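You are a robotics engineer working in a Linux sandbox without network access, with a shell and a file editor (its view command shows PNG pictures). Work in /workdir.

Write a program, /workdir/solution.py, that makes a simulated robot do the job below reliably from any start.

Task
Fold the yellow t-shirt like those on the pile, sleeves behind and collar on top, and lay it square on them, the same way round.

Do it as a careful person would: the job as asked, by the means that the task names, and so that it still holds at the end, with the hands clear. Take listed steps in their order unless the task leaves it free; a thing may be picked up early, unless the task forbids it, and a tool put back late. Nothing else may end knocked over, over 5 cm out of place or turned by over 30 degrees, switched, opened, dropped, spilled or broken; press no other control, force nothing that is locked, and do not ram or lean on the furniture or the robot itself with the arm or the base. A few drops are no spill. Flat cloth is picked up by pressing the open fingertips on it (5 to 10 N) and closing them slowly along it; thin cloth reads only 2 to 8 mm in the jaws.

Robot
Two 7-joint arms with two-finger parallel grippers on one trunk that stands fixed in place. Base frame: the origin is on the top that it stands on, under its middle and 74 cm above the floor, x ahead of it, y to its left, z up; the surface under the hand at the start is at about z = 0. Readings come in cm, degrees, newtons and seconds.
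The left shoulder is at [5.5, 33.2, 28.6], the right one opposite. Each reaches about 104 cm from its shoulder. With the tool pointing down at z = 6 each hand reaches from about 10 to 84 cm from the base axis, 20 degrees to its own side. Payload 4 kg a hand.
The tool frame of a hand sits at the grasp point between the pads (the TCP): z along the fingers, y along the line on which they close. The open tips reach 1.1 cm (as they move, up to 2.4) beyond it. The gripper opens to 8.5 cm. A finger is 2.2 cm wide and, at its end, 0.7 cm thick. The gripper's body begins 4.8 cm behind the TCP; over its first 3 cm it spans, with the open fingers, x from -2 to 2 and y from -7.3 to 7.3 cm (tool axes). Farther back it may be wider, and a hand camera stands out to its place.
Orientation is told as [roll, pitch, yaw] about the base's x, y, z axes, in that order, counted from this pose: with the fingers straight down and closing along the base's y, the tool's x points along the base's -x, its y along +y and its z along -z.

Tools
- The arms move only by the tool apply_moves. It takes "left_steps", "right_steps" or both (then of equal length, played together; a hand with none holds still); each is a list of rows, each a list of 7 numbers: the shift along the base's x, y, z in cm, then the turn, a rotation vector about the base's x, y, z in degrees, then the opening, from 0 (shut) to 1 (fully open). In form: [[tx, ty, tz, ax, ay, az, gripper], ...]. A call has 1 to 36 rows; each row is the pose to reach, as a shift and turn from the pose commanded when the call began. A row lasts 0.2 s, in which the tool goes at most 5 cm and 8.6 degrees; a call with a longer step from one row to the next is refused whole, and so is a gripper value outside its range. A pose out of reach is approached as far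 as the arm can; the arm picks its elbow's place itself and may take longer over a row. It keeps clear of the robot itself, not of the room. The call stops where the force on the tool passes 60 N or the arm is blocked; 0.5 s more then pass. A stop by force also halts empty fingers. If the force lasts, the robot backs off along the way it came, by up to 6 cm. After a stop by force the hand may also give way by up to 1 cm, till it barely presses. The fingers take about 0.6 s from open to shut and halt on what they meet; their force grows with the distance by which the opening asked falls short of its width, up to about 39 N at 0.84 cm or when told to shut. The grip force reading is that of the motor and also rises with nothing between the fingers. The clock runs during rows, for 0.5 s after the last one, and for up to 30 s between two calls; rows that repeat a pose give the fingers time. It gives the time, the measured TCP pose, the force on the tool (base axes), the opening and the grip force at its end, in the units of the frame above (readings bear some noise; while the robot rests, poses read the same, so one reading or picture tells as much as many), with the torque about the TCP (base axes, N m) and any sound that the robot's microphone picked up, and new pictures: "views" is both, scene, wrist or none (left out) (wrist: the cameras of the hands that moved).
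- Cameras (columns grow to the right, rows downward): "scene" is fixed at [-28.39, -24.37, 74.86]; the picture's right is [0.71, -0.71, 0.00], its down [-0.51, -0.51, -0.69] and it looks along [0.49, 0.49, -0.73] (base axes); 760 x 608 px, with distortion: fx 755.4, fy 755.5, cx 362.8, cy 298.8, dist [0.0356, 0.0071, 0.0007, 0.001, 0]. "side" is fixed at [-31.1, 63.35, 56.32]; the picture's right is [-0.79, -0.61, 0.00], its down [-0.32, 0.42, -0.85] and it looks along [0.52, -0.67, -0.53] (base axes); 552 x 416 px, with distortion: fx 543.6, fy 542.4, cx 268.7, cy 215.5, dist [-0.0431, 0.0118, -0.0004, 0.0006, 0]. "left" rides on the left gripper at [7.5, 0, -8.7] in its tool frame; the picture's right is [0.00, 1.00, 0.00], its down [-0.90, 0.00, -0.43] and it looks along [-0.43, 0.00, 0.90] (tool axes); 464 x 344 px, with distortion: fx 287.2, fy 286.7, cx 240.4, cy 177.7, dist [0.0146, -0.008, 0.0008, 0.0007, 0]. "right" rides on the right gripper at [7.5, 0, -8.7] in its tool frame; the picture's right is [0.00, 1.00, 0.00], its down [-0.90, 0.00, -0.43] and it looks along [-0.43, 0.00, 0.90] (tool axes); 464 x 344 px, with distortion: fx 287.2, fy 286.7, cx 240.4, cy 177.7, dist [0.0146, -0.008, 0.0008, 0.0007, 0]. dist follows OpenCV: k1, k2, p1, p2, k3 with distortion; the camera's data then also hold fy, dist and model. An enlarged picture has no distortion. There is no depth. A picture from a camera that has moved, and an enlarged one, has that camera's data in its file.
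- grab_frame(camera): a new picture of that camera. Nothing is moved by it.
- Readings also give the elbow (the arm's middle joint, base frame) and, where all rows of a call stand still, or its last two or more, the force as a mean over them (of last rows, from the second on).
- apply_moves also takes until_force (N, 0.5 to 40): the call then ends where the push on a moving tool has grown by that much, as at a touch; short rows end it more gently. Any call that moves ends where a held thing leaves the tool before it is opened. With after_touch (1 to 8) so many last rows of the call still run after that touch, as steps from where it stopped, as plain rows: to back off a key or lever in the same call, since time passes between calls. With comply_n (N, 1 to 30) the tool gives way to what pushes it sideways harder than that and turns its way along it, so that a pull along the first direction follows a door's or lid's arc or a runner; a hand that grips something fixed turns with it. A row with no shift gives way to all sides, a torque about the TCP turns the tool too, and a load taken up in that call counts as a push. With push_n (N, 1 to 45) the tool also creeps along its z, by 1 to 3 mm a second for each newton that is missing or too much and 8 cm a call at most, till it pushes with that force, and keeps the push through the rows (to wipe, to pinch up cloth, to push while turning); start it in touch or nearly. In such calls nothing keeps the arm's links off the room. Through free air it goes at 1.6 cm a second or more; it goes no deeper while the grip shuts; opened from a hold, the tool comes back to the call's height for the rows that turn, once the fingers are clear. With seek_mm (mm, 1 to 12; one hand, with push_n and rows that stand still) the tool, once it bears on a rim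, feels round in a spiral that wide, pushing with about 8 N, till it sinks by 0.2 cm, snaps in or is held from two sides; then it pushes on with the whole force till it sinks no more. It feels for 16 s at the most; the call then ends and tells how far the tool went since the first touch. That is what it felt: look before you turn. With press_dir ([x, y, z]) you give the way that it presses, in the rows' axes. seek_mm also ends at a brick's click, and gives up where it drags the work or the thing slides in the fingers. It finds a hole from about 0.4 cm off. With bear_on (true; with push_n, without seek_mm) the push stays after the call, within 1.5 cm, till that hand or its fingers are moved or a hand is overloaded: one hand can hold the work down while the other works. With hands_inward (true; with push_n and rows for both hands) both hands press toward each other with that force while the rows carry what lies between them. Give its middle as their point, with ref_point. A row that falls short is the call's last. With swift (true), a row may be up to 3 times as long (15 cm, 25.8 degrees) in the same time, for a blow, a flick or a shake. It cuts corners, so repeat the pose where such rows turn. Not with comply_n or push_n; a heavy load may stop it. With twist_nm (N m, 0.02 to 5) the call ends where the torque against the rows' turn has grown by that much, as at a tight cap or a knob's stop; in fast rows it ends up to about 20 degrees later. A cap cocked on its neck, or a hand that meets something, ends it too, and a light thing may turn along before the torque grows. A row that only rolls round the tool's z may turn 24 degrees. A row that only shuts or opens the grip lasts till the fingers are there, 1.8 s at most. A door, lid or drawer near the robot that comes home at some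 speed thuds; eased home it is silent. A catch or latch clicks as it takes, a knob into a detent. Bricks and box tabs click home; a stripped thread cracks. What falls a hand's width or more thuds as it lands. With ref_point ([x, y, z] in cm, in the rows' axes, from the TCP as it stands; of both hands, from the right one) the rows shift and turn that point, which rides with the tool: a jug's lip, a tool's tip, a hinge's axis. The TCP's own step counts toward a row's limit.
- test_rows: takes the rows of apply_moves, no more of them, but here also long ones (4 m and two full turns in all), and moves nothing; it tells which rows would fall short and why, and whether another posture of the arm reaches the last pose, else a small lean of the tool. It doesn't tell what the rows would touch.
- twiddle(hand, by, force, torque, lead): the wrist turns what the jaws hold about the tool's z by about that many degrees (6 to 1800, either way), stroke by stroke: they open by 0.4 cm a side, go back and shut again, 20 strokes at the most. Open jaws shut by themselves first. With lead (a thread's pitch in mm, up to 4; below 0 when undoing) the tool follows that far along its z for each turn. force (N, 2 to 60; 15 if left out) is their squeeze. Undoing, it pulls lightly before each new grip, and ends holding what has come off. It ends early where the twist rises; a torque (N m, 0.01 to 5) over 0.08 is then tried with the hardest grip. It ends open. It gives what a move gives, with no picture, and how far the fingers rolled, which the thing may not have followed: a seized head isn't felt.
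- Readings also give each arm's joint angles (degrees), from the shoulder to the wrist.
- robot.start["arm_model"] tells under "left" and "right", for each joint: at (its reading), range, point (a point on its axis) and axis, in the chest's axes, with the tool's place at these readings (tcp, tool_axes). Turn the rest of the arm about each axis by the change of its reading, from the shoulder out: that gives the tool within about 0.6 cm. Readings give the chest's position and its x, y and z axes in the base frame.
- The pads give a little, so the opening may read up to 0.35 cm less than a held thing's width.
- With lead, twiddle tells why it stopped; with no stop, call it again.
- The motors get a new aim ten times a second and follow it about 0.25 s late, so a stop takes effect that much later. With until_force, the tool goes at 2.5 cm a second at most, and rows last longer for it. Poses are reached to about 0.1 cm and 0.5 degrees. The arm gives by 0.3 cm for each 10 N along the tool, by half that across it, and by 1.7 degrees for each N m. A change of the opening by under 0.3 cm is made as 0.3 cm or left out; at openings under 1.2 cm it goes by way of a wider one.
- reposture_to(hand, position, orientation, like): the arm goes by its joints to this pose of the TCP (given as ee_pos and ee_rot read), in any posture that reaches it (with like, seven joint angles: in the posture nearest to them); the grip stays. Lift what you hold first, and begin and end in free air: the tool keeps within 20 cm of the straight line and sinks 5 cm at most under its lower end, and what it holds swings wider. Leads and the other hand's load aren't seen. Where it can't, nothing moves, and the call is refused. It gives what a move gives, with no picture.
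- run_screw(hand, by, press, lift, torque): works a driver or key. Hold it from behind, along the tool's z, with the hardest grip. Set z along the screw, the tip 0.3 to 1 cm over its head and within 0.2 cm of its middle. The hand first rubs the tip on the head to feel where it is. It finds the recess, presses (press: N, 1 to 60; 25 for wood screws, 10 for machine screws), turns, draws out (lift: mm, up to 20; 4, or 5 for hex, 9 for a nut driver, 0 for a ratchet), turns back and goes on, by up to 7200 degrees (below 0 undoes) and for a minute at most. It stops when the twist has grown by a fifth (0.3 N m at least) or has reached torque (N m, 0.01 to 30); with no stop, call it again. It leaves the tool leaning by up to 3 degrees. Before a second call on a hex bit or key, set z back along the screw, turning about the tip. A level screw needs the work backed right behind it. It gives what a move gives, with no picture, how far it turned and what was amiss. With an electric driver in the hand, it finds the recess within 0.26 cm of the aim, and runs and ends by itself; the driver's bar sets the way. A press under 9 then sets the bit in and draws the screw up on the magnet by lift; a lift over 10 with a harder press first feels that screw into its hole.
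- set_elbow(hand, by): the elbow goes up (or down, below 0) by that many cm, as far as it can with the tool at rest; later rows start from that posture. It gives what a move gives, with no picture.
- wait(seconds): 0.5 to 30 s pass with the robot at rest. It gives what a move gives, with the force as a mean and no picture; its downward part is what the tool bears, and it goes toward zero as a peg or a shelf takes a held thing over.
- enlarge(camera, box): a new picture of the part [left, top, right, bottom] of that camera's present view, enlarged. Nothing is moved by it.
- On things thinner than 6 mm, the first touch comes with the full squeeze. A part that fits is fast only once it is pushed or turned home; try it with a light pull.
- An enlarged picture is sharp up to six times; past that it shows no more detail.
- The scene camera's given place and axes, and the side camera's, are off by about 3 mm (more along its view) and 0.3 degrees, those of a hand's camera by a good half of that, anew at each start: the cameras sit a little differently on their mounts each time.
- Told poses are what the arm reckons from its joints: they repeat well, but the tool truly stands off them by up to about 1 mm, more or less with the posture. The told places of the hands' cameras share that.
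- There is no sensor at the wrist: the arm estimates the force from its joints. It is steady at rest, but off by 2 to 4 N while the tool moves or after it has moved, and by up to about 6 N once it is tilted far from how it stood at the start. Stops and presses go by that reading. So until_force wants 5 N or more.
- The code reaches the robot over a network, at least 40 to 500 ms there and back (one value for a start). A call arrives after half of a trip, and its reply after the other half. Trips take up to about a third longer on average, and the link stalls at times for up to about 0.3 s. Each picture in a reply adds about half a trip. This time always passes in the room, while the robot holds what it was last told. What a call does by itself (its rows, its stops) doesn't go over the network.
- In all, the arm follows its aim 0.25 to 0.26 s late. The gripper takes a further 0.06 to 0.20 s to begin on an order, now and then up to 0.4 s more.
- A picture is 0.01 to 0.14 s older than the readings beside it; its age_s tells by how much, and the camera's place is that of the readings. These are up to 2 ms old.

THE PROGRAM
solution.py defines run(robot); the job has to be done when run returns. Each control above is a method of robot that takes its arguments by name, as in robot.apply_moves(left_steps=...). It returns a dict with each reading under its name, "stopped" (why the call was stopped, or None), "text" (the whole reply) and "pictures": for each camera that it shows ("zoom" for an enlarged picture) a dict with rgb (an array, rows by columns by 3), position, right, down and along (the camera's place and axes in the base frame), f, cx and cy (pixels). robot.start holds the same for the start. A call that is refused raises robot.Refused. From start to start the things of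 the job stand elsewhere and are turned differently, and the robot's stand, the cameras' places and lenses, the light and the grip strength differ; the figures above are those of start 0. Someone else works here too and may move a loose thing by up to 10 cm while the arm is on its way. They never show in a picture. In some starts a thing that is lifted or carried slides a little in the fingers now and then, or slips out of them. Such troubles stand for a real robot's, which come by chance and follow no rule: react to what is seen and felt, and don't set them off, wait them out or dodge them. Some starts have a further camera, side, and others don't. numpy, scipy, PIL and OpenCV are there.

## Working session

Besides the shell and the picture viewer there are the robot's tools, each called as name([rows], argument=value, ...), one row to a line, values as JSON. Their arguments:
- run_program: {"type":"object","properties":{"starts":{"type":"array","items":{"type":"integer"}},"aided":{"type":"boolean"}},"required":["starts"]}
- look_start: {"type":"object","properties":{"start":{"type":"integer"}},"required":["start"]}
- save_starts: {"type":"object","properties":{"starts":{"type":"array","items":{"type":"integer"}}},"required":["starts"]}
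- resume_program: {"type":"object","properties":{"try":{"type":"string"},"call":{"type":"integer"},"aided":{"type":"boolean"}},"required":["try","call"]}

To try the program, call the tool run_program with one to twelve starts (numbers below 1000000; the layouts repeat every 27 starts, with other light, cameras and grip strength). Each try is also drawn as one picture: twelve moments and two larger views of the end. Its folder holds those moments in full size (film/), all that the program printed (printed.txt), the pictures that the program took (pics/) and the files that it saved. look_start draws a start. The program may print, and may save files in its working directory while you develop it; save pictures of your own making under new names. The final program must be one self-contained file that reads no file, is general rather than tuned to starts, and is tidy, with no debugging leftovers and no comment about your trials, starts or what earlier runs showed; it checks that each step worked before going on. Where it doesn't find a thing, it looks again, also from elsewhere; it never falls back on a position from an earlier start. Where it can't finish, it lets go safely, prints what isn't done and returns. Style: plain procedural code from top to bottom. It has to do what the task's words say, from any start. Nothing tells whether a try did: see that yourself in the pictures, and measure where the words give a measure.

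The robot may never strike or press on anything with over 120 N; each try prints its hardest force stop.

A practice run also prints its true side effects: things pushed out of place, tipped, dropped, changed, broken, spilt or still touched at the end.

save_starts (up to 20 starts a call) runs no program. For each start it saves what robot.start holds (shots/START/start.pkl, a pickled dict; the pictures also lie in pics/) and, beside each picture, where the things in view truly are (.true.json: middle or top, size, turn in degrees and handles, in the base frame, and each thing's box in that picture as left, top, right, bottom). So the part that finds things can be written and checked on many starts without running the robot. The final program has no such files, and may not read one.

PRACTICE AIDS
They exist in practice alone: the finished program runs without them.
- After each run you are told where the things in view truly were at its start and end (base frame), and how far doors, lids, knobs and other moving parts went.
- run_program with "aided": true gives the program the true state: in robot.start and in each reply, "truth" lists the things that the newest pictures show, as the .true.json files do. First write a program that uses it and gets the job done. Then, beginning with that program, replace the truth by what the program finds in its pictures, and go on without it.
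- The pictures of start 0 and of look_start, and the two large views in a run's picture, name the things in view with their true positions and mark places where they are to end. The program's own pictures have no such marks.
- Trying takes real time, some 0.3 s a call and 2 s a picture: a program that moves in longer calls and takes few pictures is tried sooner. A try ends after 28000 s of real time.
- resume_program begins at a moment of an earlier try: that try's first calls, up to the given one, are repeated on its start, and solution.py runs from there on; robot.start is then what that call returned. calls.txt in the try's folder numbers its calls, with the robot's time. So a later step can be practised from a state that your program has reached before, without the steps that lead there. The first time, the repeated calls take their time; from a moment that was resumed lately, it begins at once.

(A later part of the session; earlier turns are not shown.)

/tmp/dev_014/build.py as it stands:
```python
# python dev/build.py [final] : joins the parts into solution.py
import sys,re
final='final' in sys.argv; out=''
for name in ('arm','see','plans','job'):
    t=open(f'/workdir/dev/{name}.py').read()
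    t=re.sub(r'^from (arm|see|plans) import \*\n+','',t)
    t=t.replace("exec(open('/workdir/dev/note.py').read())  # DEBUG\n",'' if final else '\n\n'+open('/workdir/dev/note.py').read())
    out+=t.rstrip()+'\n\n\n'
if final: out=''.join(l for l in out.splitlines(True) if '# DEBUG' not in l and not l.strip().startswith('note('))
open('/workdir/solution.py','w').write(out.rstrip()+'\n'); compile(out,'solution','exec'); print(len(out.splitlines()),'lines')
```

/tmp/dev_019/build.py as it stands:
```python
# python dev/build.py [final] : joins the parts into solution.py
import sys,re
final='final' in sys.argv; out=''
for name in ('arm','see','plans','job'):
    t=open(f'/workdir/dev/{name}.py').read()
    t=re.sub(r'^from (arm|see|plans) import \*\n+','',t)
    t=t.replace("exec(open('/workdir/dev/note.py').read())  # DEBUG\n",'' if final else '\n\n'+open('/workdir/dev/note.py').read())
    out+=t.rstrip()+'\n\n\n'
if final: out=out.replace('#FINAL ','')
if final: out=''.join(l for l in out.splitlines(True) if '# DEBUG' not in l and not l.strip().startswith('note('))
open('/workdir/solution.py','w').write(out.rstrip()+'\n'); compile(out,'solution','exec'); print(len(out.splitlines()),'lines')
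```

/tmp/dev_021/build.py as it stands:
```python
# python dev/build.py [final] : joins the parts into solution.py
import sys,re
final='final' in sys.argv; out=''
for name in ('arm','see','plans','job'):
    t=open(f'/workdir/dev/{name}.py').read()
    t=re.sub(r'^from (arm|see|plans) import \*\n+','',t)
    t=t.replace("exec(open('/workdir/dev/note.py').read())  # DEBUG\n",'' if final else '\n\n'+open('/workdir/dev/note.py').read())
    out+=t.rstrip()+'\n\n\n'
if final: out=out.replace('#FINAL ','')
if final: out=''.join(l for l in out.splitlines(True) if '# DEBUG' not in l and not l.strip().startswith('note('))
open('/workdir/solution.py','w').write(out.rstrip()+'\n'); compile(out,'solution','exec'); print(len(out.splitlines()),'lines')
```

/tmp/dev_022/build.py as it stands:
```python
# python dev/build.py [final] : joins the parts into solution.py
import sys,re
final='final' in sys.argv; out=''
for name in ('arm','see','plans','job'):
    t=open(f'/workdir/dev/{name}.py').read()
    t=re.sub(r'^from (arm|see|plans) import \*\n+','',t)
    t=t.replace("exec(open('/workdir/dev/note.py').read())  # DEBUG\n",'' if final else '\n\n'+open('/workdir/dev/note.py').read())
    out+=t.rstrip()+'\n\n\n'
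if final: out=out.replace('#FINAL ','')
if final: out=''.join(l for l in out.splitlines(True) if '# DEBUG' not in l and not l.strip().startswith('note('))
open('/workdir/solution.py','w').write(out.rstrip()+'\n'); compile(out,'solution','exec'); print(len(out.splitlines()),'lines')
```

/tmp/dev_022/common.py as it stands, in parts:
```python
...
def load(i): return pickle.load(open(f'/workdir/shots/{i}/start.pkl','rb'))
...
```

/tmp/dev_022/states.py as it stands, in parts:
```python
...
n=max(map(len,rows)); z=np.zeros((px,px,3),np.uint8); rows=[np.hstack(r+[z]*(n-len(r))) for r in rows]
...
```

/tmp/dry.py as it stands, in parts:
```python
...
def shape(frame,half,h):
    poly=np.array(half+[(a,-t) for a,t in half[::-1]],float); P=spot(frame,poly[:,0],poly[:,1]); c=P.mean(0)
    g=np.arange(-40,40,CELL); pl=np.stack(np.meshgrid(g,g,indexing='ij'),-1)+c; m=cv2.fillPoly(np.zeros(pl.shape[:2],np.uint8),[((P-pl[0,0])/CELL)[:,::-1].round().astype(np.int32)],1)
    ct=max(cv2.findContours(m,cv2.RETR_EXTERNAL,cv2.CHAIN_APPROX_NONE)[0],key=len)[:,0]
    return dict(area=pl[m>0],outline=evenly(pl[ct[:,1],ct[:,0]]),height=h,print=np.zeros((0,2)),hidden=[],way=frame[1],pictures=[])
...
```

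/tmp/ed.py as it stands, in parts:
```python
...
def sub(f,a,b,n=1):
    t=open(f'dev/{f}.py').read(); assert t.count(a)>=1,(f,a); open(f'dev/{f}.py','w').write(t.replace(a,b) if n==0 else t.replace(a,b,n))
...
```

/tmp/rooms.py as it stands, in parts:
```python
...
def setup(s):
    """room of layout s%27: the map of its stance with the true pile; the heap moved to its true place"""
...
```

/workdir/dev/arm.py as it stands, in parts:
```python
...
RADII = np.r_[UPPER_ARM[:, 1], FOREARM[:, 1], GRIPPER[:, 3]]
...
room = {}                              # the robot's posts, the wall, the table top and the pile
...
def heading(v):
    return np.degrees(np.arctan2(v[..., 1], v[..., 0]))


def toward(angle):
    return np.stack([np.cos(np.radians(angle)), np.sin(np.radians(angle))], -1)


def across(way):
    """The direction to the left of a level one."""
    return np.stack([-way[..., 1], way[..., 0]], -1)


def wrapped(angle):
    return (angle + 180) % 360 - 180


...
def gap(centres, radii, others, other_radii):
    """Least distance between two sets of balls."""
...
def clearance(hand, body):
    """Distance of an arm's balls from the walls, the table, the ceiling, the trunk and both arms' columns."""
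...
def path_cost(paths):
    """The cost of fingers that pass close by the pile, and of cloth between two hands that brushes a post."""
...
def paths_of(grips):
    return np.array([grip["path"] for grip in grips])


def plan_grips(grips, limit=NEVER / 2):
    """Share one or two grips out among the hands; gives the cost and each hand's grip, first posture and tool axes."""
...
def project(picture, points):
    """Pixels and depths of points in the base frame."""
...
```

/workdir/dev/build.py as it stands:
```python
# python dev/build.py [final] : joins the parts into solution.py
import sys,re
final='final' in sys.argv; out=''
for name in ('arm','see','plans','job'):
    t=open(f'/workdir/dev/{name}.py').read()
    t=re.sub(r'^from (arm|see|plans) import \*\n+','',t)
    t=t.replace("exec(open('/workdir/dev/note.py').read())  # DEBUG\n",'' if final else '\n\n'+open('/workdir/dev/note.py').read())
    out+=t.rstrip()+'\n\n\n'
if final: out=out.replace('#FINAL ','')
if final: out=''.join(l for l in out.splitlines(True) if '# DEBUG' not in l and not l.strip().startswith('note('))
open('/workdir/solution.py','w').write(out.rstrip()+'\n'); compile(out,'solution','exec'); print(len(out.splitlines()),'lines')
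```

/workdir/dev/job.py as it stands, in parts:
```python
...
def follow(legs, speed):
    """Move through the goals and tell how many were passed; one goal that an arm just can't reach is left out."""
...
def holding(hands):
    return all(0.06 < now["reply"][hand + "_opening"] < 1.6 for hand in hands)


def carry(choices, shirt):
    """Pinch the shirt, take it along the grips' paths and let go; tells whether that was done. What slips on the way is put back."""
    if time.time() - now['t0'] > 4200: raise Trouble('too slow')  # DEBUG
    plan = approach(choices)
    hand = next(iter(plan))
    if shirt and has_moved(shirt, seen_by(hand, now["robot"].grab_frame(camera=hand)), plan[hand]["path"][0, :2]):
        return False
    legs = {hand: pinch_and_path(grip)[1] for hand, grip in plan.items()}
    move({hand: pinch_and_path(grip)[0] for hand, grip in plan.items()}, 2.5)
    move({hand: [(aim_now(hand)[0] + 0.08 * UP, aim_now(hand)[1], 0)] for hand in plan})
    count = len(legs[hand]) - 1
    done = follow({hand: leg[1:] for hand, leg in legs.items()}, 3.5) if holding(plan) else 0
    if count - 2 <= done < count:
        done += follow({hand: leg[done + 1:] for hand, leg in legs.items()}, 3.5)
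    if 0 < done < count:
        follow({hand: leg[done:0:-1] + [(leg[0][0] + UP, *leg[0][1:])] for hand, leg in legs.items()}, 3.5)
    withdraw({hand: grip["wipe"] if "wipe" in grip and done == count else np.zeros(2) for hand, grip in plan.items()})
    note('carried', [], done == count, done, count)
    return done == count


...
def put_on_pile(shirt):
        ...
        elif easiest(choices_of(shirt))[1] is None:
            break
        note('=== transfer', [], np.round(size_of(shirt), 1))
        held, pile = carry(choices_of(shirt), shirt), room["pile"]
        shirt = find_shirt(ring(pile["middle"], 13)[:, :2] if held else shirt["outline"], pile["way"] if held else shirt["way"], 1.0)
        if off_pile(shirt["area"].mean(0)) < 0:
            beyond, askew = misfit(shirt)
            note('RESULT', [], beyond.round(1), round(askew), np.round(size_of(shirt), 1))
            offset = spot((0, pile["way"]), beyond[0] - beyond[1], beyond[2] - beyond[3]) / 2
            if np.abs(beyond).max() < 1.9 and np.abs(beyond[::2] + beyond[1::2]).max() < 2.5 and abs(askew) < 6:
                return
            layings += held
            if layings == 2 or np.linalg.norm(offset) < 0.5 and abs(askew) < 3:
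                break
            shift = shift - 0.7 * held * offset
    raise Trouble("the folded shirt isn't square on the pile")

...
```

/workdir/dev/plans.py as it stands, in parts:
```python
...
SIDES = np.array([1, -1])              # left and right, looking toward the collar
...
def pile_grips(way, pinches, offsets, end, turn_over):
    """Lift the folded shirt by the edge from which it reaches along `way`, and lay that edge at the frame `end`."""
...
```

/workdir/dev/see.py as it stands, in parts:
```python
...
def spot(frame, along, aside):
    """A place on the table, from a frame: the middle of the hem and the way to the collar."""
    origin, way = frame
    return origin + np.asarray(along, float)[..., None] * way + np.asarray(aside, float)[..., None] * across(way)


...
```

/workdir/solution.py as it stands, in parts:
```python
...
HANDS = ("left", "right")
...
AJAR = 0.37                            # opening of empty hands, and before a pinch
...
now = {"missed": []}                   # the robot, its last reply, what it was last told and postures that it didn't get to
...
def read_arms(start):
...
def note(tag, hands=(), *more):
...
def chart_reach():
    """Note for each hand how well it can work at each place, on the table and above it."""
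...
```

View /workdir/dev/v.png

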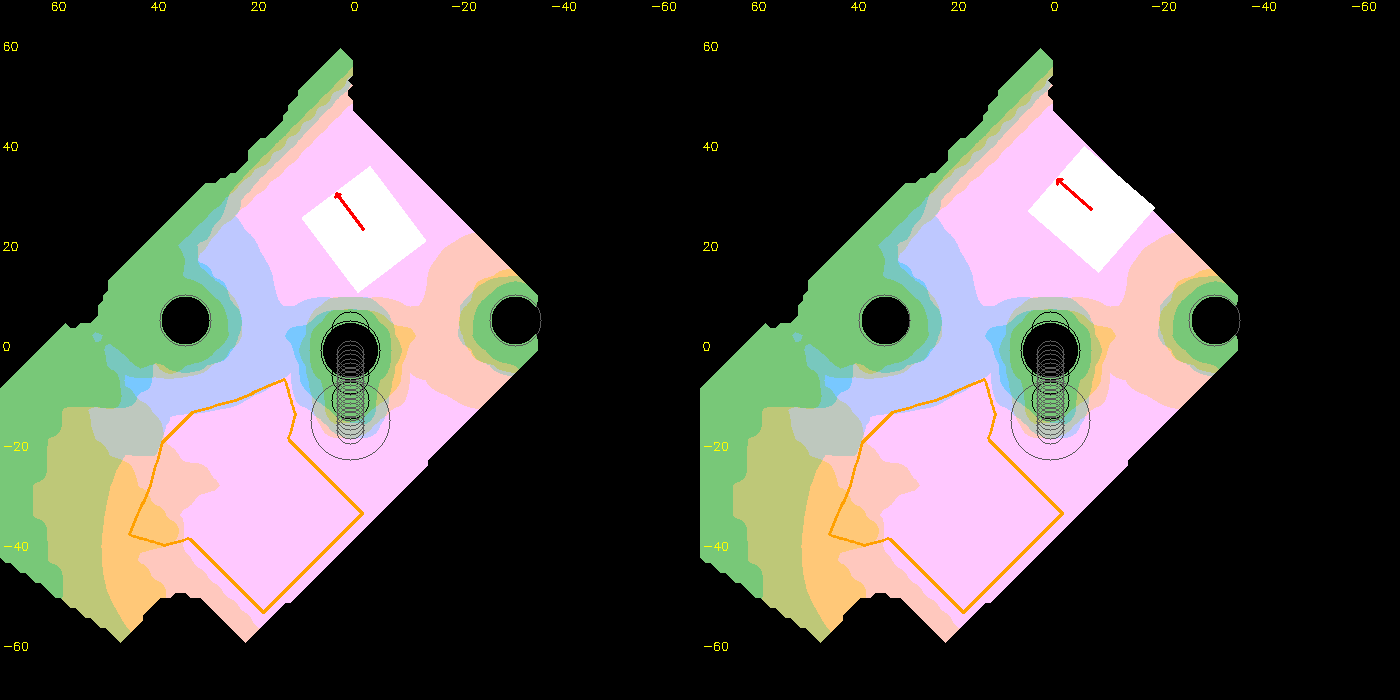

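```bash
cd /tmp; export OMP_NUM_THREADS=1 OPENBLAS_NUM_THREADS=1; cat /workdir/dev/fake.py; cat > a2.py <<'E'
import sys; sys.path.insert(0,'/tmp')
from rooms import *
import job
np.set_printoptions(linewidth=220,suppress=True)
def grips_at(mid,ang,half=6.2):
    way=toward(ang); p=room['pile']; asides=SIDES*half
    pinches=spot((np.array(mid,float)-9.7*way,way),[1,1],asides)
    return pile_grips(way,pinches,asides,(spot((p['middle'],p['way']),-9.7,0),p['way']),True)
def show(gr):
    c,plan=plan_grips(gr); print('cost',round(c,1),'path',round(float(path_cost(paths_of(gr))),1))
    if not plan: return
    for h,g in plan.items():
        T=g['tools']; sp=np.broadcast_to(g.get('spin',0),len(T))
        print(' ',h,'skew',round(wrapped(2*(heading(T[0][:,1])-g['closing']))/2))
        print('    x ',g['path'][:,0].round().astype(int)); print('    y ',g['path'][:,1].round().astype(int))
        w=toward(g['closing']+sp); z=T[:,:2,2]
        print('    lean along',np.degrees(np.arcsin((z*w).sum(1))).round().astype(int)); print('    lean aside',np.degrees(np.arcsin((z*across(w)).sum(1))).round().astype(int))
        print('    clear',clearance(h,g['bodies'][1::3]).round(1))
    print('  apart',gap(plan['left']['bodies'][1::3],RADII,plan['right']['bodies'][1::3],RADII).round(1))
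if __name__=='__main__':
    for l,mid,ang in ((0,(-31,29),195),(24,(-19,19),225),(8,(17,9),225),(0,(14,16),200),(0,(-22,20),216)):
        setup(l); print(l,mid,ang); show(grips_at(mid,ang))
E
python a2.py
```

```text
# kinematic stand-in for the robot, to catch bugs before a run
import sys,os,copy; sys.path.insert(0,'/workdir/dev')
import numpy as np, common, kin
from scipy.spatial.transform import Rotation as Rot
class Fake:
    class Refused(Exception): pass
    def __init__(s,i):
        s.start=common.load(i); s.start['truth']=list(common.truth(i).values()); s.r=dict(s.start,left_opening=.2,right_opening=.2); s.q={h:np.array(s.r[h+'_joint angles']) for h in('left','right')}
    def rep(s,dt):
        s.r=dict(s.r); s.r['t']=round(s.r['t']+dt,1)
        for h,q in s.q.items():
            p,R,_,_=kin.fk(h,q); s.r[h+'_ee_pos']=np.round(p,2).tolist(); s.r[h+'_ee_rot']=np.round(Rot.from_matrix(R@kin.R0).as_euler('xyz',degrees=True),1).tolist(); s.r[h+'_joint angles']=np.round(q,1).tolist()
        return s.r
    def reposture_to(s,hand,position,orientation,like):
        s.q[hand]=np.array(like); return s.rep(2)
    def apply_moves(s,**k):
        for h in s.q:
            if h+'_steps' in k:
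                rows=np.array(k[h+'_steps']); assert len(rows)<=36; d=np.diff(np.r_[np.zeros((1,7)),rows],axis=0); assert np.linalg.norm(d[:,:3],axis=1).max()<=5
                p,R,_,_=kin.fk(h,s.q[h])
                for r in rows: s.q[h],e=kin.ik(h,s.q[h],p+r[:3],Rot.from_rotvec(r[3:6],degrees=True).as_matrix()@R)
        return s.rep(0.5+0.2*len(rows))
    def test_rows(s,**k): return {'text':'every row is in reach'}
    def grab_frame(s,camera): return s.r
0 (-31, 29) 195
cost 40.6 path 0.0
  right skew 30
    x  [-21 -26 -33 -35 -29 -22 -15  -9  -2   5  12  18  25  32  39  38  35  30  26  23]
    y  [ 25  24  22  21  19  17  16  14  12  10   8   6   4   2   0   0  -3  -6  -9 -11]
    lean along [14 23 34 43 31 20 20 19 19 19 18 18 17 17  6  6  6  6  6 17]
    lean aside [-26 -17 -19 -11 -10  -7  -8  -9  -9 -10 -10 -11 -12 -12 -18 -18 -18 -18 -18 -13]
    clear [ 1.3  2.9  2.7  5.1  4.5  4.1  4.9  5.2  5.4  8.9 14.  10.6  7.2  3.8  6.2  6.7 11.1 17.1 16.6 10.6]
  left skew 0
    x  [-24 -29 -36 -39 -32 -26 -20 -13  -7  -1   6  12  18  25  31  31  27  22  19  16]
    y  [37 36 34 33 31 29 27 25 23 21 19 17 15 12 10 10  7  4  1 -1]
    lean along [  0  -3  -3   5  17   6  -5 -14 -14 -24 -34 -33 -33 -23 -23 -23 -23 -12 -12 -13]
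    lean aside [-10   2   2  10   6  10  14   7  19  13   7   8  10   4   5   5   5  10  10  -2]
    clear [6.3 7.7 7.7 7.7 7.7 7.7 7.6 7.3 4.  3.8 4.1 2.8 4.  4.4 7.2 7.2 7.2 7.2 6.2 2.1]
  apart [6.8 5.8 5.8 2.2 6.8 7.  7.2 7.5 9.2 8.9 8.8 8.8 8.9 8.1 8.4 8.4 8.4 8.7 8.7 6.7]
24 (-19, 19) 225
cost 26.5 path 0.0
  right skew 0
    x  [ -8 -12 -17 -19 -13  -6   0   6  12  19  25  31  38  37  34  29  25  22]
    y  [21 17 12 10  9  8  8  7  6  5  4  3  2  2  0 -4 -7 -9]
    lean along [ 0  8 19 31 31 32 21 18 19 20 20 11  2  2  2  2  2 11]
    lean aside [-20 -28 -25 -21 -20 -20 -24 -35 -34 -34 -33 -38 -32 -32 -32 -32 -32 -38]
    clear [ 3.8  5.1  4.3  4.8  2.5  2.5  4.4  9.2 14.2 10.3  6.5  8.8  7.9  8.4 12.8 17.6 15.9  9. ]
  left skew 30
    x  [-17 -21 -26 -28 -21 -15  -8  -2   5  11  18  24  31  30  26  22  18  15]
    y  [30 26 21 19 18 18 17 16 15 15 14 13 13 12 10  6  4  2]
    lean along [ -5  -5  -5   7   6  -5 -14 -15 -24 -26 -27 -17  -6  -6  -6  -6  -6   3]
    lean aside [ 9  9  9 12 12  8 16 16 23 11 10  3  8  8  8  8  8  1]
    clear [6.3 7.5 7.5 7.5 7.4 7.3 7.3 3.4 5.1 4.  3.  4.  4.1 6.  7.  7.1 7.1 2.8]
  apart [ 4.   6.2  6.3  4.6  6.1  6.7  8.7 10.4 10.8 10.1 10.1  8.4  6.6  6.6  6.6  6.6  6.6  6.4]
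8 (17, 9) 225
cost 1000.0 path 0.3
0 (14, 16) 200
cost 1000.0 path 8.9
0 (-22, 20) 216
cost 30.1 path 0.0
  right skew 0
    x  [-11 -15 -21 -23 -17 -10  -3   4  11  18  25  32  39  38  35  30  26  23]
    y  [ 20  17  13  11  10   9   8   6   5   4   3   2   0   0  -3  -6  -9 -11]
    lean along [ 0 10 33 33 33 44 33 22 22 22 22 11 11  0  0  0  0 11]
    lean aside [-10 -17 -18 -18 -18 -13 -19 -24 -24 -24 -24 -29 -29 -34 -34 -34 -34 -29]
    clear [ 3.3  4.3  7.6  5.8  3.9  3.4  3.8  7.4 13.1 10.6  6.5  8.9  4.9  9.5 13.9 19.9 15.7  9.8]
  left skew 30
    x  [-19 -23 -28 -31 -24 -17 -10  -3   4  10  17  24  31  31  27  22  19  16]
    y  [30 27 23 21 20 19 18 16 15 14 13 11 10 10  7  4  1 -1]
    lean along [ -5  -5  -5  -5  -5  -5 -14 -14 -25 -25 -25 -25 -25 -14  -5  -5  -5   5]
    lean aside [ 9  9  9  9  9  9 16 16 11 11 11 11 11 16  9  9  9  2]
    clear [6.3 7.6 7.5 7.5 7.4 7.4 7.4 3.6 3.1 4.  3.4 4.4 6.5 5.4 7.  7.  6.3 2.1]
  apart [1.9 3.8 2.5 2.2 5.9 6.1 8.2 8.9 8.8 8.8 8.9 9.1 9.1 9.  7.3 7.3 7.3 4.4]
```

```bash
cd /workdir; ls runs/023_start645 | head -40; grep -n '' runs/023_start645/calls.txt | sed -n '1,4p'; wc -l runs/023_start645/calls.txt; for s in 645 621 629; do grep -E '\] (stack|=== transfer|RESULT|slide plan|pile )' runs/023_start$s/log.txt | cut -c1-110; done; cat dev/common.py
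```

```text
calls.txt
film
film.png
log.txt
pics
printed.txt
solution.py
state01.pkl
state02.pkl
state03.pkl
state04.pkl
state05.pkl
state06.pkl
state07.pkl
state08.pkl
state09.pkl
state10.pkl
state11.pkl
1:1 1.5 s apply_moves
2:2 5.1 s reposture_to
3:3 20.4 s reposture_to
4:4 21.7 s apply_moves
253 runs/023_start645/calls.txt
[132s t=119.5] pile [23.5 -0.5] 36.0 [19.8 17.9] 3.96 ([23.2, -0.1, 3.0], 35.0) 
[199s t=149.0] slide plan 8.5 2.1 [-18.  13.   0.] [-22.  29. 120.] 7.3 
[1680s t=452.4] stack [19.6 15.2] 
[1686s t=452.4] slide plan 36.0 7.4 [-22.  26.   0.] [-20.  20. 165.] 13.2 
[1911s t=528.6] slide plan 33.6 6.5 [-21.  21.   0.] [-19.  19.  15.] 13.5 
[2066s t=594.3] pile [23.3 -0.2] 36.0 [20.  17.9] 3.96 ([23.2, -0.1, 3.0], 35.0) 
[2066s t=594.3] === transfer [19.5 15.1] 
[2258s t=638.2] RESULT [ 1.2 -1.6  1.6  1.2] -7 [20.3 20.8] 
[2258s t=638.2] === transfer [20.3 20.8] 
[2426s t=690.5] RESULT [ 0.3 -0.1  0.4  2.1] -1 [20.3 21.2] 
[227s t=209.3] pile [24.1 -3. ] 36.0 [19.8 17.3] 3.98 ([24.2, -2.7, 3.0], 37.0) 
[290s t=240.3] slide plan 9.2 3.2 [-15.  11.   0.] [-25.  19. 120.] 3.2 
[1749s t=577.2] stack [18.9 15.7] 
[1758s t=577.2] slide plan 48.0 8.7 [-20.  25.   0.] [-30.  23. 150.] 10.6 
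[1978s t=666.4] slide plan 47.0 8.6 [-31.  23.   0.] [-31.  29.   0.] 10.3 
[2139s t=756.9] pile [24.2 -2.9] 37.0 [19.8 17.6] 3.98 ([24.2, -2.7, 3.0], 37.0) 
[2139s t=756.9] === transfer [18.6 15.7] 
[2418s t=841.2] RESULT [ 0.9  1.1 -1.2  0.7] -8 [21.2 17.2] 
[2418s t=841.2] === transfer [21.2 17.2] 
[2648s t=886.2] RESULT [ 1.5 -0.4  1.6 -0.2] 3 [21.2 19.3] 
[129s t=113.9] pile [28.  -8.5] 51.0 [19.7 17.8] 4.03 ([28.2, -8.2, 3.0], 49.0) 
[220s t=165.8] slide plan 9.3 3.5 [-10.  11.   0.] [-24.  19. 120.] 0.9 
[1996s t=598.2] stack [19.1 16.9] 
[2001s t=598.2] slide plan 30.8 7.1 [-23.  27.   0.] [ 17.   9. 180.] 1.6 
[2163s t=650.4] pile [28.4 -8.6] 51.0 [19.8 17.7] 4.03 ([28.2, -8.2, 3.0], 49.0) 
[2163s t=650.4] === transfer [19.5 16.8] 
[2343s t=694.6] RESULT [ 0.2  2.  -0.4 -1. ] -3 [22.2 16.8] 
[2344s t=694.6] === transfer [22.2 16.8] 
[2470s t=739.0] RESULT [-0.3  1.5  0.1 -1.4] 2 [21.5 16.8] 
import pickle, json, glob, numpy as np, cv2
def load(i): return pickle.load(open(f'/workdir/shots/{i}/start.pkl','rb'))
def truth(i):
    T={}
    for f in glob.glob(f'/workdir/shots/{i}/pics/*.true.json'):
        for t in json.load(open(f))['things']: T[t['name']]=t
    return T
def project(p, P):
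    P=np.asarray(P,float); d=P-np.asarray(p['position'])
    z=d@np.asarray(p['along']); x=d@np.asarray(p['right'])/z; y=d@np.asarray(p['down'])/z
    k=p.get('dist')
    if k is not None:
        k1,k2,p1,p2,k3=k; r2=x*x+y*y; f=1+k1*r2+k2*r2*r2+k3*r2**3
        x,y=x*f+2*p1*x*y+p2*(r2+2*x*x), y*f+p1*(r2+2*y*y)+2*p2*x*y
        z=np.where(r2>2,-1,z)
    return np.stack([p['f']*x+p['cx'],p.get('fy',p['f'])*y+p['cy']],-1), z
def ortho(p,x0,x1,y0,y1,res=0.25,z=0):
    xs=np.arange(x1,x0,-res); ys=np.arange(y1,y0,-res)
    X,Y=np.meshgrid(xs,ys,indexing='ij')
    uv,d=project(p,np.stack([X,Y,np.full_like(X,z)],-1))
    uv[d<=0]=-10
    return cv2.remap(p['rgb'],uv[...,0].astype(np.float32),uv[...,1].astype(np.float32),cv2.INTER_LINEAR)
def loadpic(path):
    p=json.load(open(path.replace('.png','.json')))
    p['rgb']=cv2.imread(path)[...,::-1].copy()
    for k in ('position','right','down','along'): p[k]=np.array(p[k])
    return p
```

save_starts(starts=[621,629,645,610,618])

```text
shots/621: start.pkl, pics/000_scene.true.json, pics/000_right.true.json, pics/000_left.true.json, pics/000_side.true.json
shots/629: start.pkl, pics/000_scene.true.json, pics/000_right.true.json, pics/000_left.true.json, pics/000_side.true.json
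shots/645: start.pkl, pics/000_scene.true.json, pics/000_right.true.json, pics/000_left.true.json, pics/000_side.true.json
shots/610: start.pkl, pics/000_scene.true.json, pics/000_right.true.json, pics/000_left.true.json, pics/000_side.true.json
shots/618: start.pkl, pics/000_scene.true.json, pics/000_right.true.json, pics/000_left.true.json, pics/000_side.true.json
```

```bash
cd /workdir; sed -n '195,232p' runs/023_start645/calls.txt | tr '\n' ';'; echo; awk '/=== transfer/{f=1} f' runs/023_start645/log.txt | head -48 | cut -c1-200; grep -n -B1 -A1 't=452.4' runs/023_start645/log.txt | head -20 | cut -c1-200; grep -n ' 452.4 ' runs/023_start645/calls.txt
```

```text
195 528.6 s apply_moves;196 538.6 s reposture_to;197 542.6 s reposture_to;198 542.8 s test_rows;199 544.2 s apply_moves;200 547.6 s apply_moves;201 548.7 s apply_moves;202 550.8 s apply_moves;203 553.9 s reposture_to;204 557.6 s reposture_to;205 560.9 s reposture_to;206 564.7 s reposture_to;207 567.8 s reposture_to;208 569.9 s reposture_to;209 572.2 s reposture_to;210 574.2 s reposture_to;211 575.7 s apply_moves;212 575.9 s grab_frame;213 577.4 s apply_moves;214 579.8 s reposture_to;215 581.9 s reposture_to;216 584.6 s reposture_to;217 588.2 s reposture_to;218 591.4 s reposture_to;219 592.7 s apply_moves;220 592.9 s grab_frame;221 594.3 s apply_moves;222 598.7 s reposture_to;223 602.0 s reposture_to;224 607.3 s reposture_to;225 611.3 s reposture_to;226 614.2 s reposture_to;227 615.7 s reposture_to;228 615.9 s test_rows;229 616.1 s grab_frame;230 618.0 s apply_moves;231 619.8 s apply_moves;232 626.1 s apply_moves;
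[2066s t=594.3] === transfer [19.5 15.1] 
[2066s t=594.3] plan 27.6 {'right': ([-9.1, 20.9, 0.3], [-0.24, 0.24, -0.94], 0), 'left': ([-17.5, 29.5, 0.3], [0.17, -0.04, -0.98], 30)} 
[2071s t=598.7] hop left [78, 3, -1, 138, 0, 38, -90] 
[2076s t=602.0] hop left [134, 3, -1, 138, 0, 38, -90] 
[2082s t=607.3] hop left [151, 21, -30, 130, 18, 44, -1] 
[2086s t=611.3] hop right [65, 27, 0, 103, 0, 50, 90] 
[2090s t=614.2] hop right [80, 31, -16, 112, -13, 24, 53] 
[2092s t=615.7] hop right [91, 36, -11, 100, -11, 29, 44] 
[2093s t=615.7] test every row is in reach 
[2094s t=615.7] moved? 0.0 0.0 184.56000000000003 
[2102s t=618.0] move True 
     right [-8.63, 20.45, 3.01] [0.2, 20.1, -45.1] F [-1.3, 0.3, 5.9] open 4.28 [90, 46, -13, 103, -8, 16, 44]
     left [-17.92, 29.53, 2.89] [-0.4, -9.7, -14.8] F [0.3, -0.7, 10.6] open 4.37 [161, 34, -20, 135, 34, 26, -16]
     own [[-25.3, 13.9, 0.4], [-22.1, 11.8, 0.6], [-22.7, 21.4, 1.4], [-20.5, 17.1, 0.9]] neck [-26.2, 12.9, 0.2] open 0.26 top 3.3
[2123s t=619.8] move True 
     right [-8.65, 20.51, 3.11] [0.5, 20.4, -45.0] F [-1.1, 1.1, 4.3] open 0.59 [90, 46, -13, 103, -8, 16, 44]
     left [-17.93, 29.51, 3.02] [-0.3, -9.8, -14.7] F [-0.4, -2.1, 12.1] open 0.25 [161, 34, -20, 135, 34, 26, -16]
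     own [[-24.9, 15.1, 0.4], [-21.3, 12.9, 0.7], [-22.2, 22.5, 1.5], [-20.1, 18.1, 0.9]] neck [-25.7, 13.9, 0.2] open 0.24 top 3.6
[2179s t=626.1] move True 
     right [32.5, 2.56, 30.44] [-12.9, 38.3, -57.6] F [-3.7, 1.0, -2.6] open 0.48 [11, 30, -29, 84, -25, 81, 96]
     left [23.19, 12.99, 30.58] [13.2, -11.3, -24.1] F [1.7, 0.1, 2.1] open 0.25 [93, -6, 21, 115, 20, 74, 125]
     own [[19.3, 14.1, 11.6], [29.3, 3.3, 14.0], [24.8, 9.0, 15.3], [23.8, 10.4, 10.5]] neck [32.9, 8.6, 8.8] open 0.14 top 30.5
[2221s t=630.6] move True 
     right [23.39, -9.54, 7.86] [-13.5, 38.5, -59.0] F [-3.0, 3.8, -0.1] open 0.48 [-1, 42, -27, 124, -26, 41, 126]
     left [15.12, 1.41, 7.76] [-3.2, 1.0, -23.6] F [0.9, -0.3, 0.8] open 0.25 [81, 25, 12, 129, -19, 26, 151]
     own [[22.9, 10.8, 3.1], [30.1, -2.0, 4.3], [26.8, 4.8, 4.3], [28.9, 7.8, 4.9]] neck [34.3, 3.3, 1.6] open 0.31 top 7.9
[2248s t=633.1] move True 
     right [20.91, -11.31, 14.39] [-13.5, 38.4, -59.0] F [-1.5, 1.3, -1.0] open 3.19 [-6, 30, -31, 128, -26, 50, 123]
     left [12.59, -0.3, 14.29] [-3.3, 1.1, -23.6] F [-1.0, 2.0, 0.1] open 3.11 [90, 17, 18, 123, -12, 40, 140]
     own [[22.8, 10.8, 3.0], [30.1, -1.9, 4.2], [26.7, 4.8, 4.4], [28.9, 7.7, 4.9]] neck [34.0, 3.1, 1.4] open 0.32 top 7.7
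[2248s t=633.1] carried True 22 22 
[2253s t=634.9] hop right [-4, 20, -15, 114, -31, 66, 126] 
[2253s t=634.9] look right 0.6 
[2255s t=636.4] move True 
     right [31.78, -12.44, 21.95] [-3.8, 37.1, -62.0] F [-3.0, 1.6, -0.3] open 8.51 [-5, 20, -17, 114, -31, 66, 126]
[2258s t=638.2] move True 
     right [31.78, -12.44, 21.95] [-3.8, 37.1, -62.0] F [-3.0, 1.7, -0.4] open 3.16 [-5, 20, -17, 114, -31, 66, 126]
[2258s t=638.2] shirt 1 [24.5  0.9] 347 hidden 0 slant 0.43 
[2258s t=638.2] RESULT [ 1.2 -1.6  1.6  1.2] -7 [20.3 20.8] 
[2258s t=638.2] === transfer [20.3 20.8] 
[2258s t=638.2] plan 16.7 {'left': ([14.1, 1.7, 4.3], [0.0, 0.0, -1.0], 30), 'right': ([19.9, -8.8, 4.3], [-0.08, 0.15, -0.98], 0)} 
[2261s t=640.6] hop left [75, 16, -1, 123, 0, 41, 135] 
[2274s t=652.8] hop right [38, 10, -12, 134, -13, 34, -99] 
[2274s t=652.8] test every row is in reach 
[2275s t=652.8] moved? 0.0 0.12000000000000002 185.60000000000002 
[2284s t=654.9] move True 
     left [14.05, 1.61, 6.6] [0.3, -0.3, -30.8] F [-1.3, 0.6, 6.2] open 4.23 [73, 27, -3, 128, 5, 25, 130]
     right [20.21, -9.03, 6.86] [-0.3, -9.6, 119.0] F [-1.5, 0.6, 7.4] open 4.37 [40, 23, -12, 140, -17, 14, -95]
316-     right [-12.83, 26.34, 27.32] [10.8, 19.2, 34.0] F [-2.5, 0.7, -0.8] open 8.51 [94, 44, -7, 51, -17, 83, 115]
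317:[1680s t=452.4] move True 
318-     right [-12.83, 26.34, 27.31] [10.8, 19.2, 34.0] F [-2.6, 0.8, -0.7] open 3.16 [94, 44, -7, 51, -17, 83, 115]
319:[1680s t=452.4] shirt 1 [-22.4  26.4] 285 hidden 0 slant 0.21 
320:[1680s t=452.4] stack [19.6 15.2] 
321:[1680s t=452.4] reach 1000.0 
322:[1686s t=452.4] slide plan 36.0 7.4 [-22.  26.   0.] [-20.  20. 165.] 13.2 
323:[1686s t=452.4] plan 2.2 {'left': ([-22.4, 26.4, 1.0], [0.0, 0.0, -1.0], 30)} 
324-[1698s t=461.0] hop right [93, 16, 0, 66, 0, 97, 90] 
172:172 452.4 s apply_moves
```

```bash
cd /workdir; cat > dev/res.py <<'E'
# python dev/res.py RUN START STATE 'code' : a solution.py that goes on from a kept state (for resume_program)
import sys,subprocess
subprocess.run(['python','/workdir/dev/build.py'],check=True)
run,start,state,code=sys.argv[1:5]
open('/workdir/solution.py','a').write(f'''

class Proxy:
    def __init__(s, robot, start): s.robot, s.start, s.Refused = robot, start, robot.Refused
    def __getattr__(s, name): return getattr(s.robot, name)

def run(robot):
    import pickle
    start = pickle.load(open('/workdir/shots/{start}/start.pkl', 'rb'))
    now.update(robot=Proxy(robot, start), reply=robot.start)
    read_arms(start)
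    tag, shirt, rm, Y, more = pickle.load(open('/workdir/runs/{run}_start{start}/state{int(state):02d}.pkl', 'rb'))
    room.update(rm)
    for hand in HANDS: now[hand]['opening'] = AJAR
    f = '/workdir/frames/reach{start}.pkl'
    if not os.path.exists(f):
        chart_reach(); pickle.dump([now[h]['reach'] for h in HANDS], open(f, 'wb'))
    now['left']['reach'], now['right']['reach'] = pickle.load(open(f, 'rb'))
    try:
        {code}
    except (Trouble, robot.Refused) as trouble:
        note('TROUBLE', [], trouble)
    except Exception:
        note('CRASH', [], traceback.format_exc()[-900:])
''')
E
python dev/res.py 023 645 7 "note('hello', [], size_of(shirt)); [now['robot'].grab_frame(camera=c) for c in start['pictures'] if c not in HANDS]"; grep -c '\] shirt' runs/023_start645/log.txt; grep -n -E '\] (shirt|stack)' runs/023_start645/log.txt | cut -c1-100
```

```text
1534 lines
11
84:[190s t=149.0] shirt 1 [-18.5  12.7] 275 hidden 0 slant 0.21 
116:[388s t=205.7] shirt 1 [-22.1  27.7] 282 hidden 0 slant 0.2 
161:[708s t=271.4] shirt 1 [-24.1  22.4] 782 hidden 0 slant 0.38 
201:[912s t=321.7] shirt 1 [-28.3  19.9] 1126 hidden 0 slant 0.41 
240:[1131s t=361.8] shirt 1 [-30.9  22.2] 823 hidden 0 slant 0.03 
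274:[1418s t=393.9] shirt 1 [-29.5  19.8] 562 hidden 0 slant 0.05 
319:[1680s t=452.4] shirt 1 [-22.4  26.4] 285 hidden 0 slant 0.21 
320:[1680s t=452.4] stack [19.6 15.2] 
356:[1903s t=528.6] shirt 1 [-20.8  21.1] 281 hidden 0 slant 0.22 
387:[2043s t=577.4] shirt 1 [-19.1  19.3] 279 hidden 0 slant 0.21 
437:[2258s t=638.2] shirt 1 [24.5  0.9] 347 hidden 0 slant 0.43 
471:[2426s t=690.5] shirt 1 [23.9 -1.2] 360 hidden 11 slant 0.4 
```

resume_program(try="023_start645", call=172, aided=true)

```text
start 645: the program ran to its end; ended at 467 s after 2 calls; force stops 0; side effects: none; picture: runs/025_start645/film.png
truly, at the start (base frame, cm): yellow t-shirt middle [-18.5, 13.4, 2.3], its own corners (two of the hem, then the upper outer ends) [[-23.4, 5.7, 0.2], [-14.3, 6.5, 1.5], [-8.3, 11.2, 1.1], [-28.2, 18.0, 0.1]], the middle of its top edge [-8.6, 18.7, 1.4], 24% lying open; folded white t-shirt middle [23.2, -0.1, 3.0], turned -55.0 degrees; folded teal t-shirt middle [23.2, 0.5, 1.0], turned -58.0 degrees
truly, at the end (base frame, cm): yellow t-shirt middle [-22.3, 25.7, 1.3], its own corners (two of the hem, then the upper outer ends) [[-16.0, 32.3, 0.5], [-19.1, 34.0, 0.8], [-17.8, 24.6, 1.6], [-20.4, 28.3, 1.0]], the middle of its top edge [-15.4, 33.2, 0.2], 25% lying open; folded white t-shirt middle [23.2, -0.1, 3.0], turned -55.0 degrees; folded teal t-shirt middle [23.2, 0.5, 1.0], turned -58.0 degrees
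```

```bash
cd /workdir; ls runs | tail -3
```

```text
023_start645
023_start647
025_start645
```

```bash
cd /workdir; cat >> dev/note.py <<'E'
def filmed(legs, speed):
    count = len(next(iter(legs.values()))); ks = sorted({0, 2, count // 2 - 3, count - 5, count - 3, count - 2, count - 1, count})
    for a, b in zip(ks, ks[1:]):
        if follow({h: leg[a:b] for h, leg in legs.items()}, speed) < b - a: return a
        mid = np.mean([now['reply'][h + '_ee_pos'] for h in legs], axis=0) - (0, 0, 9)
        row = []
        for c in ('scene', 'side'):
            if c not in now['robot'].start['pictures']: continue
            p = now['robot'].start['pictures'][c]; uv, d = project(p, mid); r = p['f'] * 22 / d; H, W = p['rgb'].shape[:2]
            u, v = np.clip(uv[0], r, W - r), np.clip(uv[1], r, H - r)
            row.append(cv2.resize(now['robot'].enlarge(camera=c, box=[int(u - r + 1), int(v - r + 1), int(u + r - 1), int(v + r - 1)])['pictures']['zoom']['rgb'], (280, 280)))
        now.setdefault('frames', []).append(np.vstack(row))
    cv2.imwrite('flight.png', np.hstack(now['frames'][-7:])[..., ::-1])
    return count
E
cat /tmp/ed.py; python - <<'E'
import sys; sys.path.insert(0,'/tmp')
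from ed import *
sub('job','    done = follow({hand: leg[1:] for hand, leg in legs.items()}, 3.5) if holding(plan) else 0\n','    #FINAL done = follow({hand: leg[1:] for hand, leg in legs.items()}, 3.5) if holding(plan) else 0\n    done = (filmed if now.get("film") else follow)({hand: leg[1:] for hand, leg in legs.items()}, 3.5) if holding(plan) else 0  # DEBUG\n')
sub('job','            offset = spot((0, pile["way"])','            if now.get("once"): return  # DEBUG\n            offset = spot((0, pile["way"])')
E
python dev/res.py 023 645 7 "now.update(film=1, once=1); put_on_pile(shirt)"
```

```text
import re,os
os.chdir('/workdir')
def sub(f,a,b,n=1):
    t=open(f'dev/{f}.py').read(); assert t.count(a)>=1,(f,a); open(f'dev/{f}.py','w').write(t.replace(a,b) if n==0 else t.replace(a,b,n))
def fn(f,name,new):
    t=open(f'dev/{f}.py').read(); m=re.search(r'^def '+name+r'\(.*?(?=^def |^# -----|^exec|\Z)',t,re.S|re.M); assert m,name
    open(f'dev/{f}.py','w').write(t[:m.start()]+(new.strip('\n')+'\n\n\n' if new else '')+t[m.end():])
1550 lines
```

resume_program(try="023_start645", call=172, aided=true)

```text
start 645: the program ran to its end; ended at 634 s after 78 calls; force stops 0; side effects: none; picture: runs/026_start645/film.png
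truly, at the start (base frame, cm): yellow t-shirt middle [-18.5, 13.4, 2.3], its own corners (two of the hem, then the upper outer ends) [[-23.4, 5.7, 0.2], [-14.3, 6.5, 1.5], [-8.3, 11.2, 1.1], [-28.2, 18.0, 0.1]], the middle of its top edge [-8.6, 18.7, 1.4], 24% lying open; folded white t-shirt middle [23.2, -0.1, 3.0], turned -55.0 degrees; folded teal t-shirt middle [23.2, 0.5, 1.0], turned -58.0 degrees
truly, at the end (base frame, cm): yellow t-shirt middle [25.1, 0.7, 4.9], its own corners (two of the hem, then the upper outer ends) [[25.4, 9.9, 4.3], [31.0, -5.7, 0.2], [28.1, 3.2, 4.4], [27.4, 10.4, 4.4]], the middle of its top edge [35.0, 4.8, 1.1], 38% lying open; folded white t-shirt middle [23.2, -0.1, 3.0], turned -55.0 degrees; folded teal t-shirt middle [23.2, 0.5, 1.0], turned -58.0 degrees
truly, parts that move: door turns from 0 (shut) to 100 (open) degrees: 0 at the start, 0 to 0 on the way, 0 at the end
```

```bash
cd /workdir; d=$(ls -d runs/* | tail -1); echo $d; grep -E '\] (reach|slide plan|plan|RESULT|TROUBLE|CRASH|=== )' $d/log.txt | cut -c1-170; cp $d/flight.png dev/v.png
```

```text
runs/026_start645
[0s t=452.4] reach 1000.0 
[8s t=452.4] slide plan 36.0 7.4 [-22.  26.   0.] [-20.  20. 165.] 13.2 
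[8s t=452.4] plan 2.2 {'left': ([-22.4, 26.4, 1.0], [0.0, 0.0, -1.0], 30)} 
[256s t=530.0] reach 29.4 
[262s t=530.0] slide plan 35.7 6.3 [-21.  21.   0.] [-21.  21.   0.] 14.9 
[310s t=563.1] === transfer [19.6 15.2] 
[311s t=563.1] plan 29.7 {'right': ([-10.5, 20.2, 0.3], [0.0, 0.0, -1.0], 150), 'left': ([-16.7, 30.5, 0.3], [0.15, -0.08, -0.98], 30)} 
[730s t=633.6] RESULT [ 3.3 -1.2  1.2  1.6] -7 [21.9 21.4] 
```

View /workdir/dev/v.png

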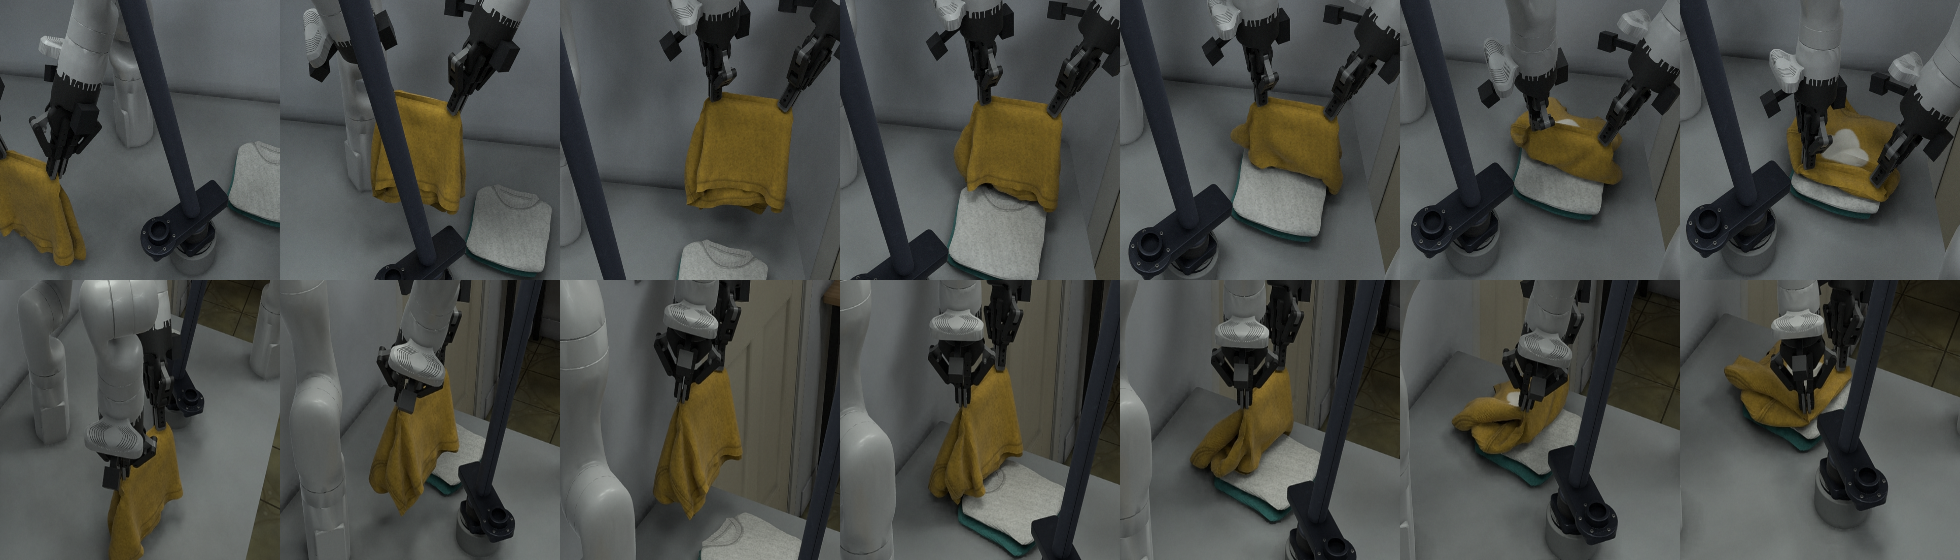

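```bash
cd /workdir; cat > /tmp/t10.py <<'E'
import sys,glob,re
for r in sys.argv[1:]:
  for d in sorted(glob.glob(f'/workdir/runs/{r}_start*'),key=lambda d:int(d.split('start')[-1])%27):
    t=open(d+'/log.txt').read(); first=re.search(r'=== side (-?1)',t)
    for part in t.split('=== transfer')[1:2]:
        mv=re.findall(r'\] move \w+ .*\n((?:     (?:left|right) .*\n){2})',part); res=re.search(r'RESULT(.*)',part); pl=re.findall(r'\] plan (\S+) (.*)',part.split('carried')[0])
        if len(mv)<3 or not res: continue
        g=lambda m:{h:(float(z),float(o)) for h,z,o in re.findall(r'(left|right) .* F \[\S+ \S+ (\S+)\] open (\S+)',m)}
        sk=dict(re.findall(r"'(left|right)': \(\[[^\]]*\], \[[^\]]*\], (\d+)",pl[-1][1]))
        print(d[-12:],int(d.split('start')[-1])%27,part.split('\n')[0],'first',first and first[1],'cost',pl[-1][0],' '.join(f"{h[0]}: sk{sk[h]} F{g(mv[0])[h][0]} o{g(mv[1])[h][1]}>{g(mv[2])[h][1]}" for h in ('left','right')),'|',re.sub(r'\s+',' ',res[1]))
E
python /tmp/t10.py 022 023 026; python dev/states.py 023 '4:9' 46 300 1 645 621 629 634 632
```

```text
022_start594 0  [19.3 16.6]  first 1 cost 26.6 l: sk30 F13.7 o0.73>0.68 r: sk0 F6.5 o0.49>0.43 |  [-1.1 0. 0.7 -0.7] 0 [19.3 18.5] 
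022_start599 5  [18.5 17.2]  first 1 cost 8.5 l: sk0 F12.7 o0.76>0.63 r: sk0 F6.7 o0.63>0.61 |  [-0.2 -0.4 0.5 -0.6] 3 [19.2 18.1] 
022_start600 6  [19.3 18.6]  first -1 cost 7.7 l: sk0 F9.1 o0.75>0.71 r: sk0 F10.2 o0.82>0.71 |  [0.6 0.6 1.5 0.4] 2 [21.5 20.6] 
022_start606 12  [17.8 24.3]  first 1 cost 13.5 l: sk0 F13.3 o0.32>0.29 r: sk0 F2.3 o0.36>0.36 |  [ 1.1 -2.5 4.2 1.7] 1 [18.7 24.6] 
022_start607 13  [17.4 18.4]  first 1 cost 10.4 l: sk0 F15.7 o1.04>0.92 r: sk0 F10.2 o0.8>0.72 |  [-0.4 -1. 1.4 -0.2] 0 [18.9 19.8] 
022_start610 16  [19.2 16.6]  first -1 cost 26.1 l: sk30 F8.8 o0.65>0.6 r: sk30 F5.1 o0.72>0.65 |  [ 0.6 0.3 1.6 -0.8] 7 [21.4 19.1] 
022_start613 19  [19.1 17.2]  first 1 cost 6.7 l: sk0 F10.6 o0.67>0.64 r: sk0 F6.7 o0.55>0.49 |  [-1. 0.3 -0.8 0.9] -3 [19.5 18.6] 
022_start617 23  [18.8 17.6]  first 1 cost 6.6 l: sk0 F6.9 o0.65>0.61 r: sk0 F10.0 o0.79>0.72 |  [-0.3 0. 0.7 -0.3] 1 [19.9 18.5] 
022_start618 24  [18.4 18.6]  first -1 cost 26.8 l: sk30 F9.5 o0.67>0.48 r: sk150 F8.7 o0.72>0.67 |  [-0. -0.8 1.7 1.3] -4 [19.4 20.9] 
023_start621 0  [18.6 15.7]  first -1 cost 38.1 l: sk0 F9.5 o0.59>0.57 r: sk60 F2.4 o0.51>0.51 |  [ 0.9 1.1 -1.2 0.7] -8 [21.2 17.2] 
023_start623 2  [19.4 18.1]  first -1 cost 9.3 l: sk0 F8.6 o0.65>0.59 r: sk0 F11.1 o0.68>0.65 |  [ 0.6 -0.1 -0.6 0. ] 1 [20.7 17.9] 
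023_start625 4  [18.8 19.1]  first -1 cost 7.8 l: sk0 F7.9 o0.59>0.48 r: sk0 F6.7 o0.67>0.56 |  [ 0.7 -0.4 1. 0.4] -1 [20.7 20.3] 
023_start627 6  [20.  17.9]  first -1 cost 9.8 l: sk0 F12.4 o0.59>0.48 r: sk0 F6.6 o0.64>0.59 |  [-0.3 0.5 0.5 0.1] 3 [20.2 19. ] 
023_start629 8  [19.5 16.8]  first -1 cost 23.3 l: sk30 F3.4 o0.51>0.51 r: sk0 F13.2 o0.67>0.64 |  [ 0.2 2. -0.4 -1. ] -3 [22.2 16.8] 
023_start632 11  [18.8 18.6]  first -1 cost 6.1 l: sk0 F7.6 o0.68>0.55 r: sk0 F6.1 o0.61>0.55 |  [ 0.3 -0.7 0.5 -0. ] 0 [19.6 18.9] 
023_start633 12  [18.3 35.2]  first 1 cost 23.9 l: sk0 F6.4 o0.96>0.83 r: sk30 F4.0 o0.67>0.51 |  [ 1.5 -1.9 5.7 5.9] 3 [20.2 30.1] 
023_start634 13  [19.9 16.3]  first -1 cost 5.4 l: sk0 F6.2 o0.56>0.43 r: sk0 F11.1 o0.69>0.64 |  [-0.3 -0.2 -0.9 0.7] -1 [19.5 18.3] 
023_start639 18  [18.7 17.8]  first 1 cost 7.1 l: sk0 F7.8 o0.76>0.73 r: sk0 F5.8 o0.89>0.81 |  [-0.2 -0.2 -1.2 0.2] -1 [19.8 17.3] 
023_start645 24  [19.5 15.1]  first -1 cost 27.6 l: sk30 F10.6 o0.25>0.25 r: sk0 F5.9 o0.59>0.48 |  [ 1.2 -1.6 1.6 1.2] -7 [20.3 20.8] 
023_start647 26  [19.9 17.6]  first -1 cost 5.1 l: sk0 F9.1 o0.64>0.56 r: sk0 F9.0 o0.76>0.53 |  [ 0.7 -0.7 0.2 -0.8] 2 [20.1 18. ] 
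026_start645 24  [19.6 15.2]  first None cost 29.7 l: sk30 F11.7 o0.25>0.25 r: sk150 F6.4 o0.45>0.39 |  [ 3.3 -1.2 1.2 1.6] -7 [21.9 21.4] 
```

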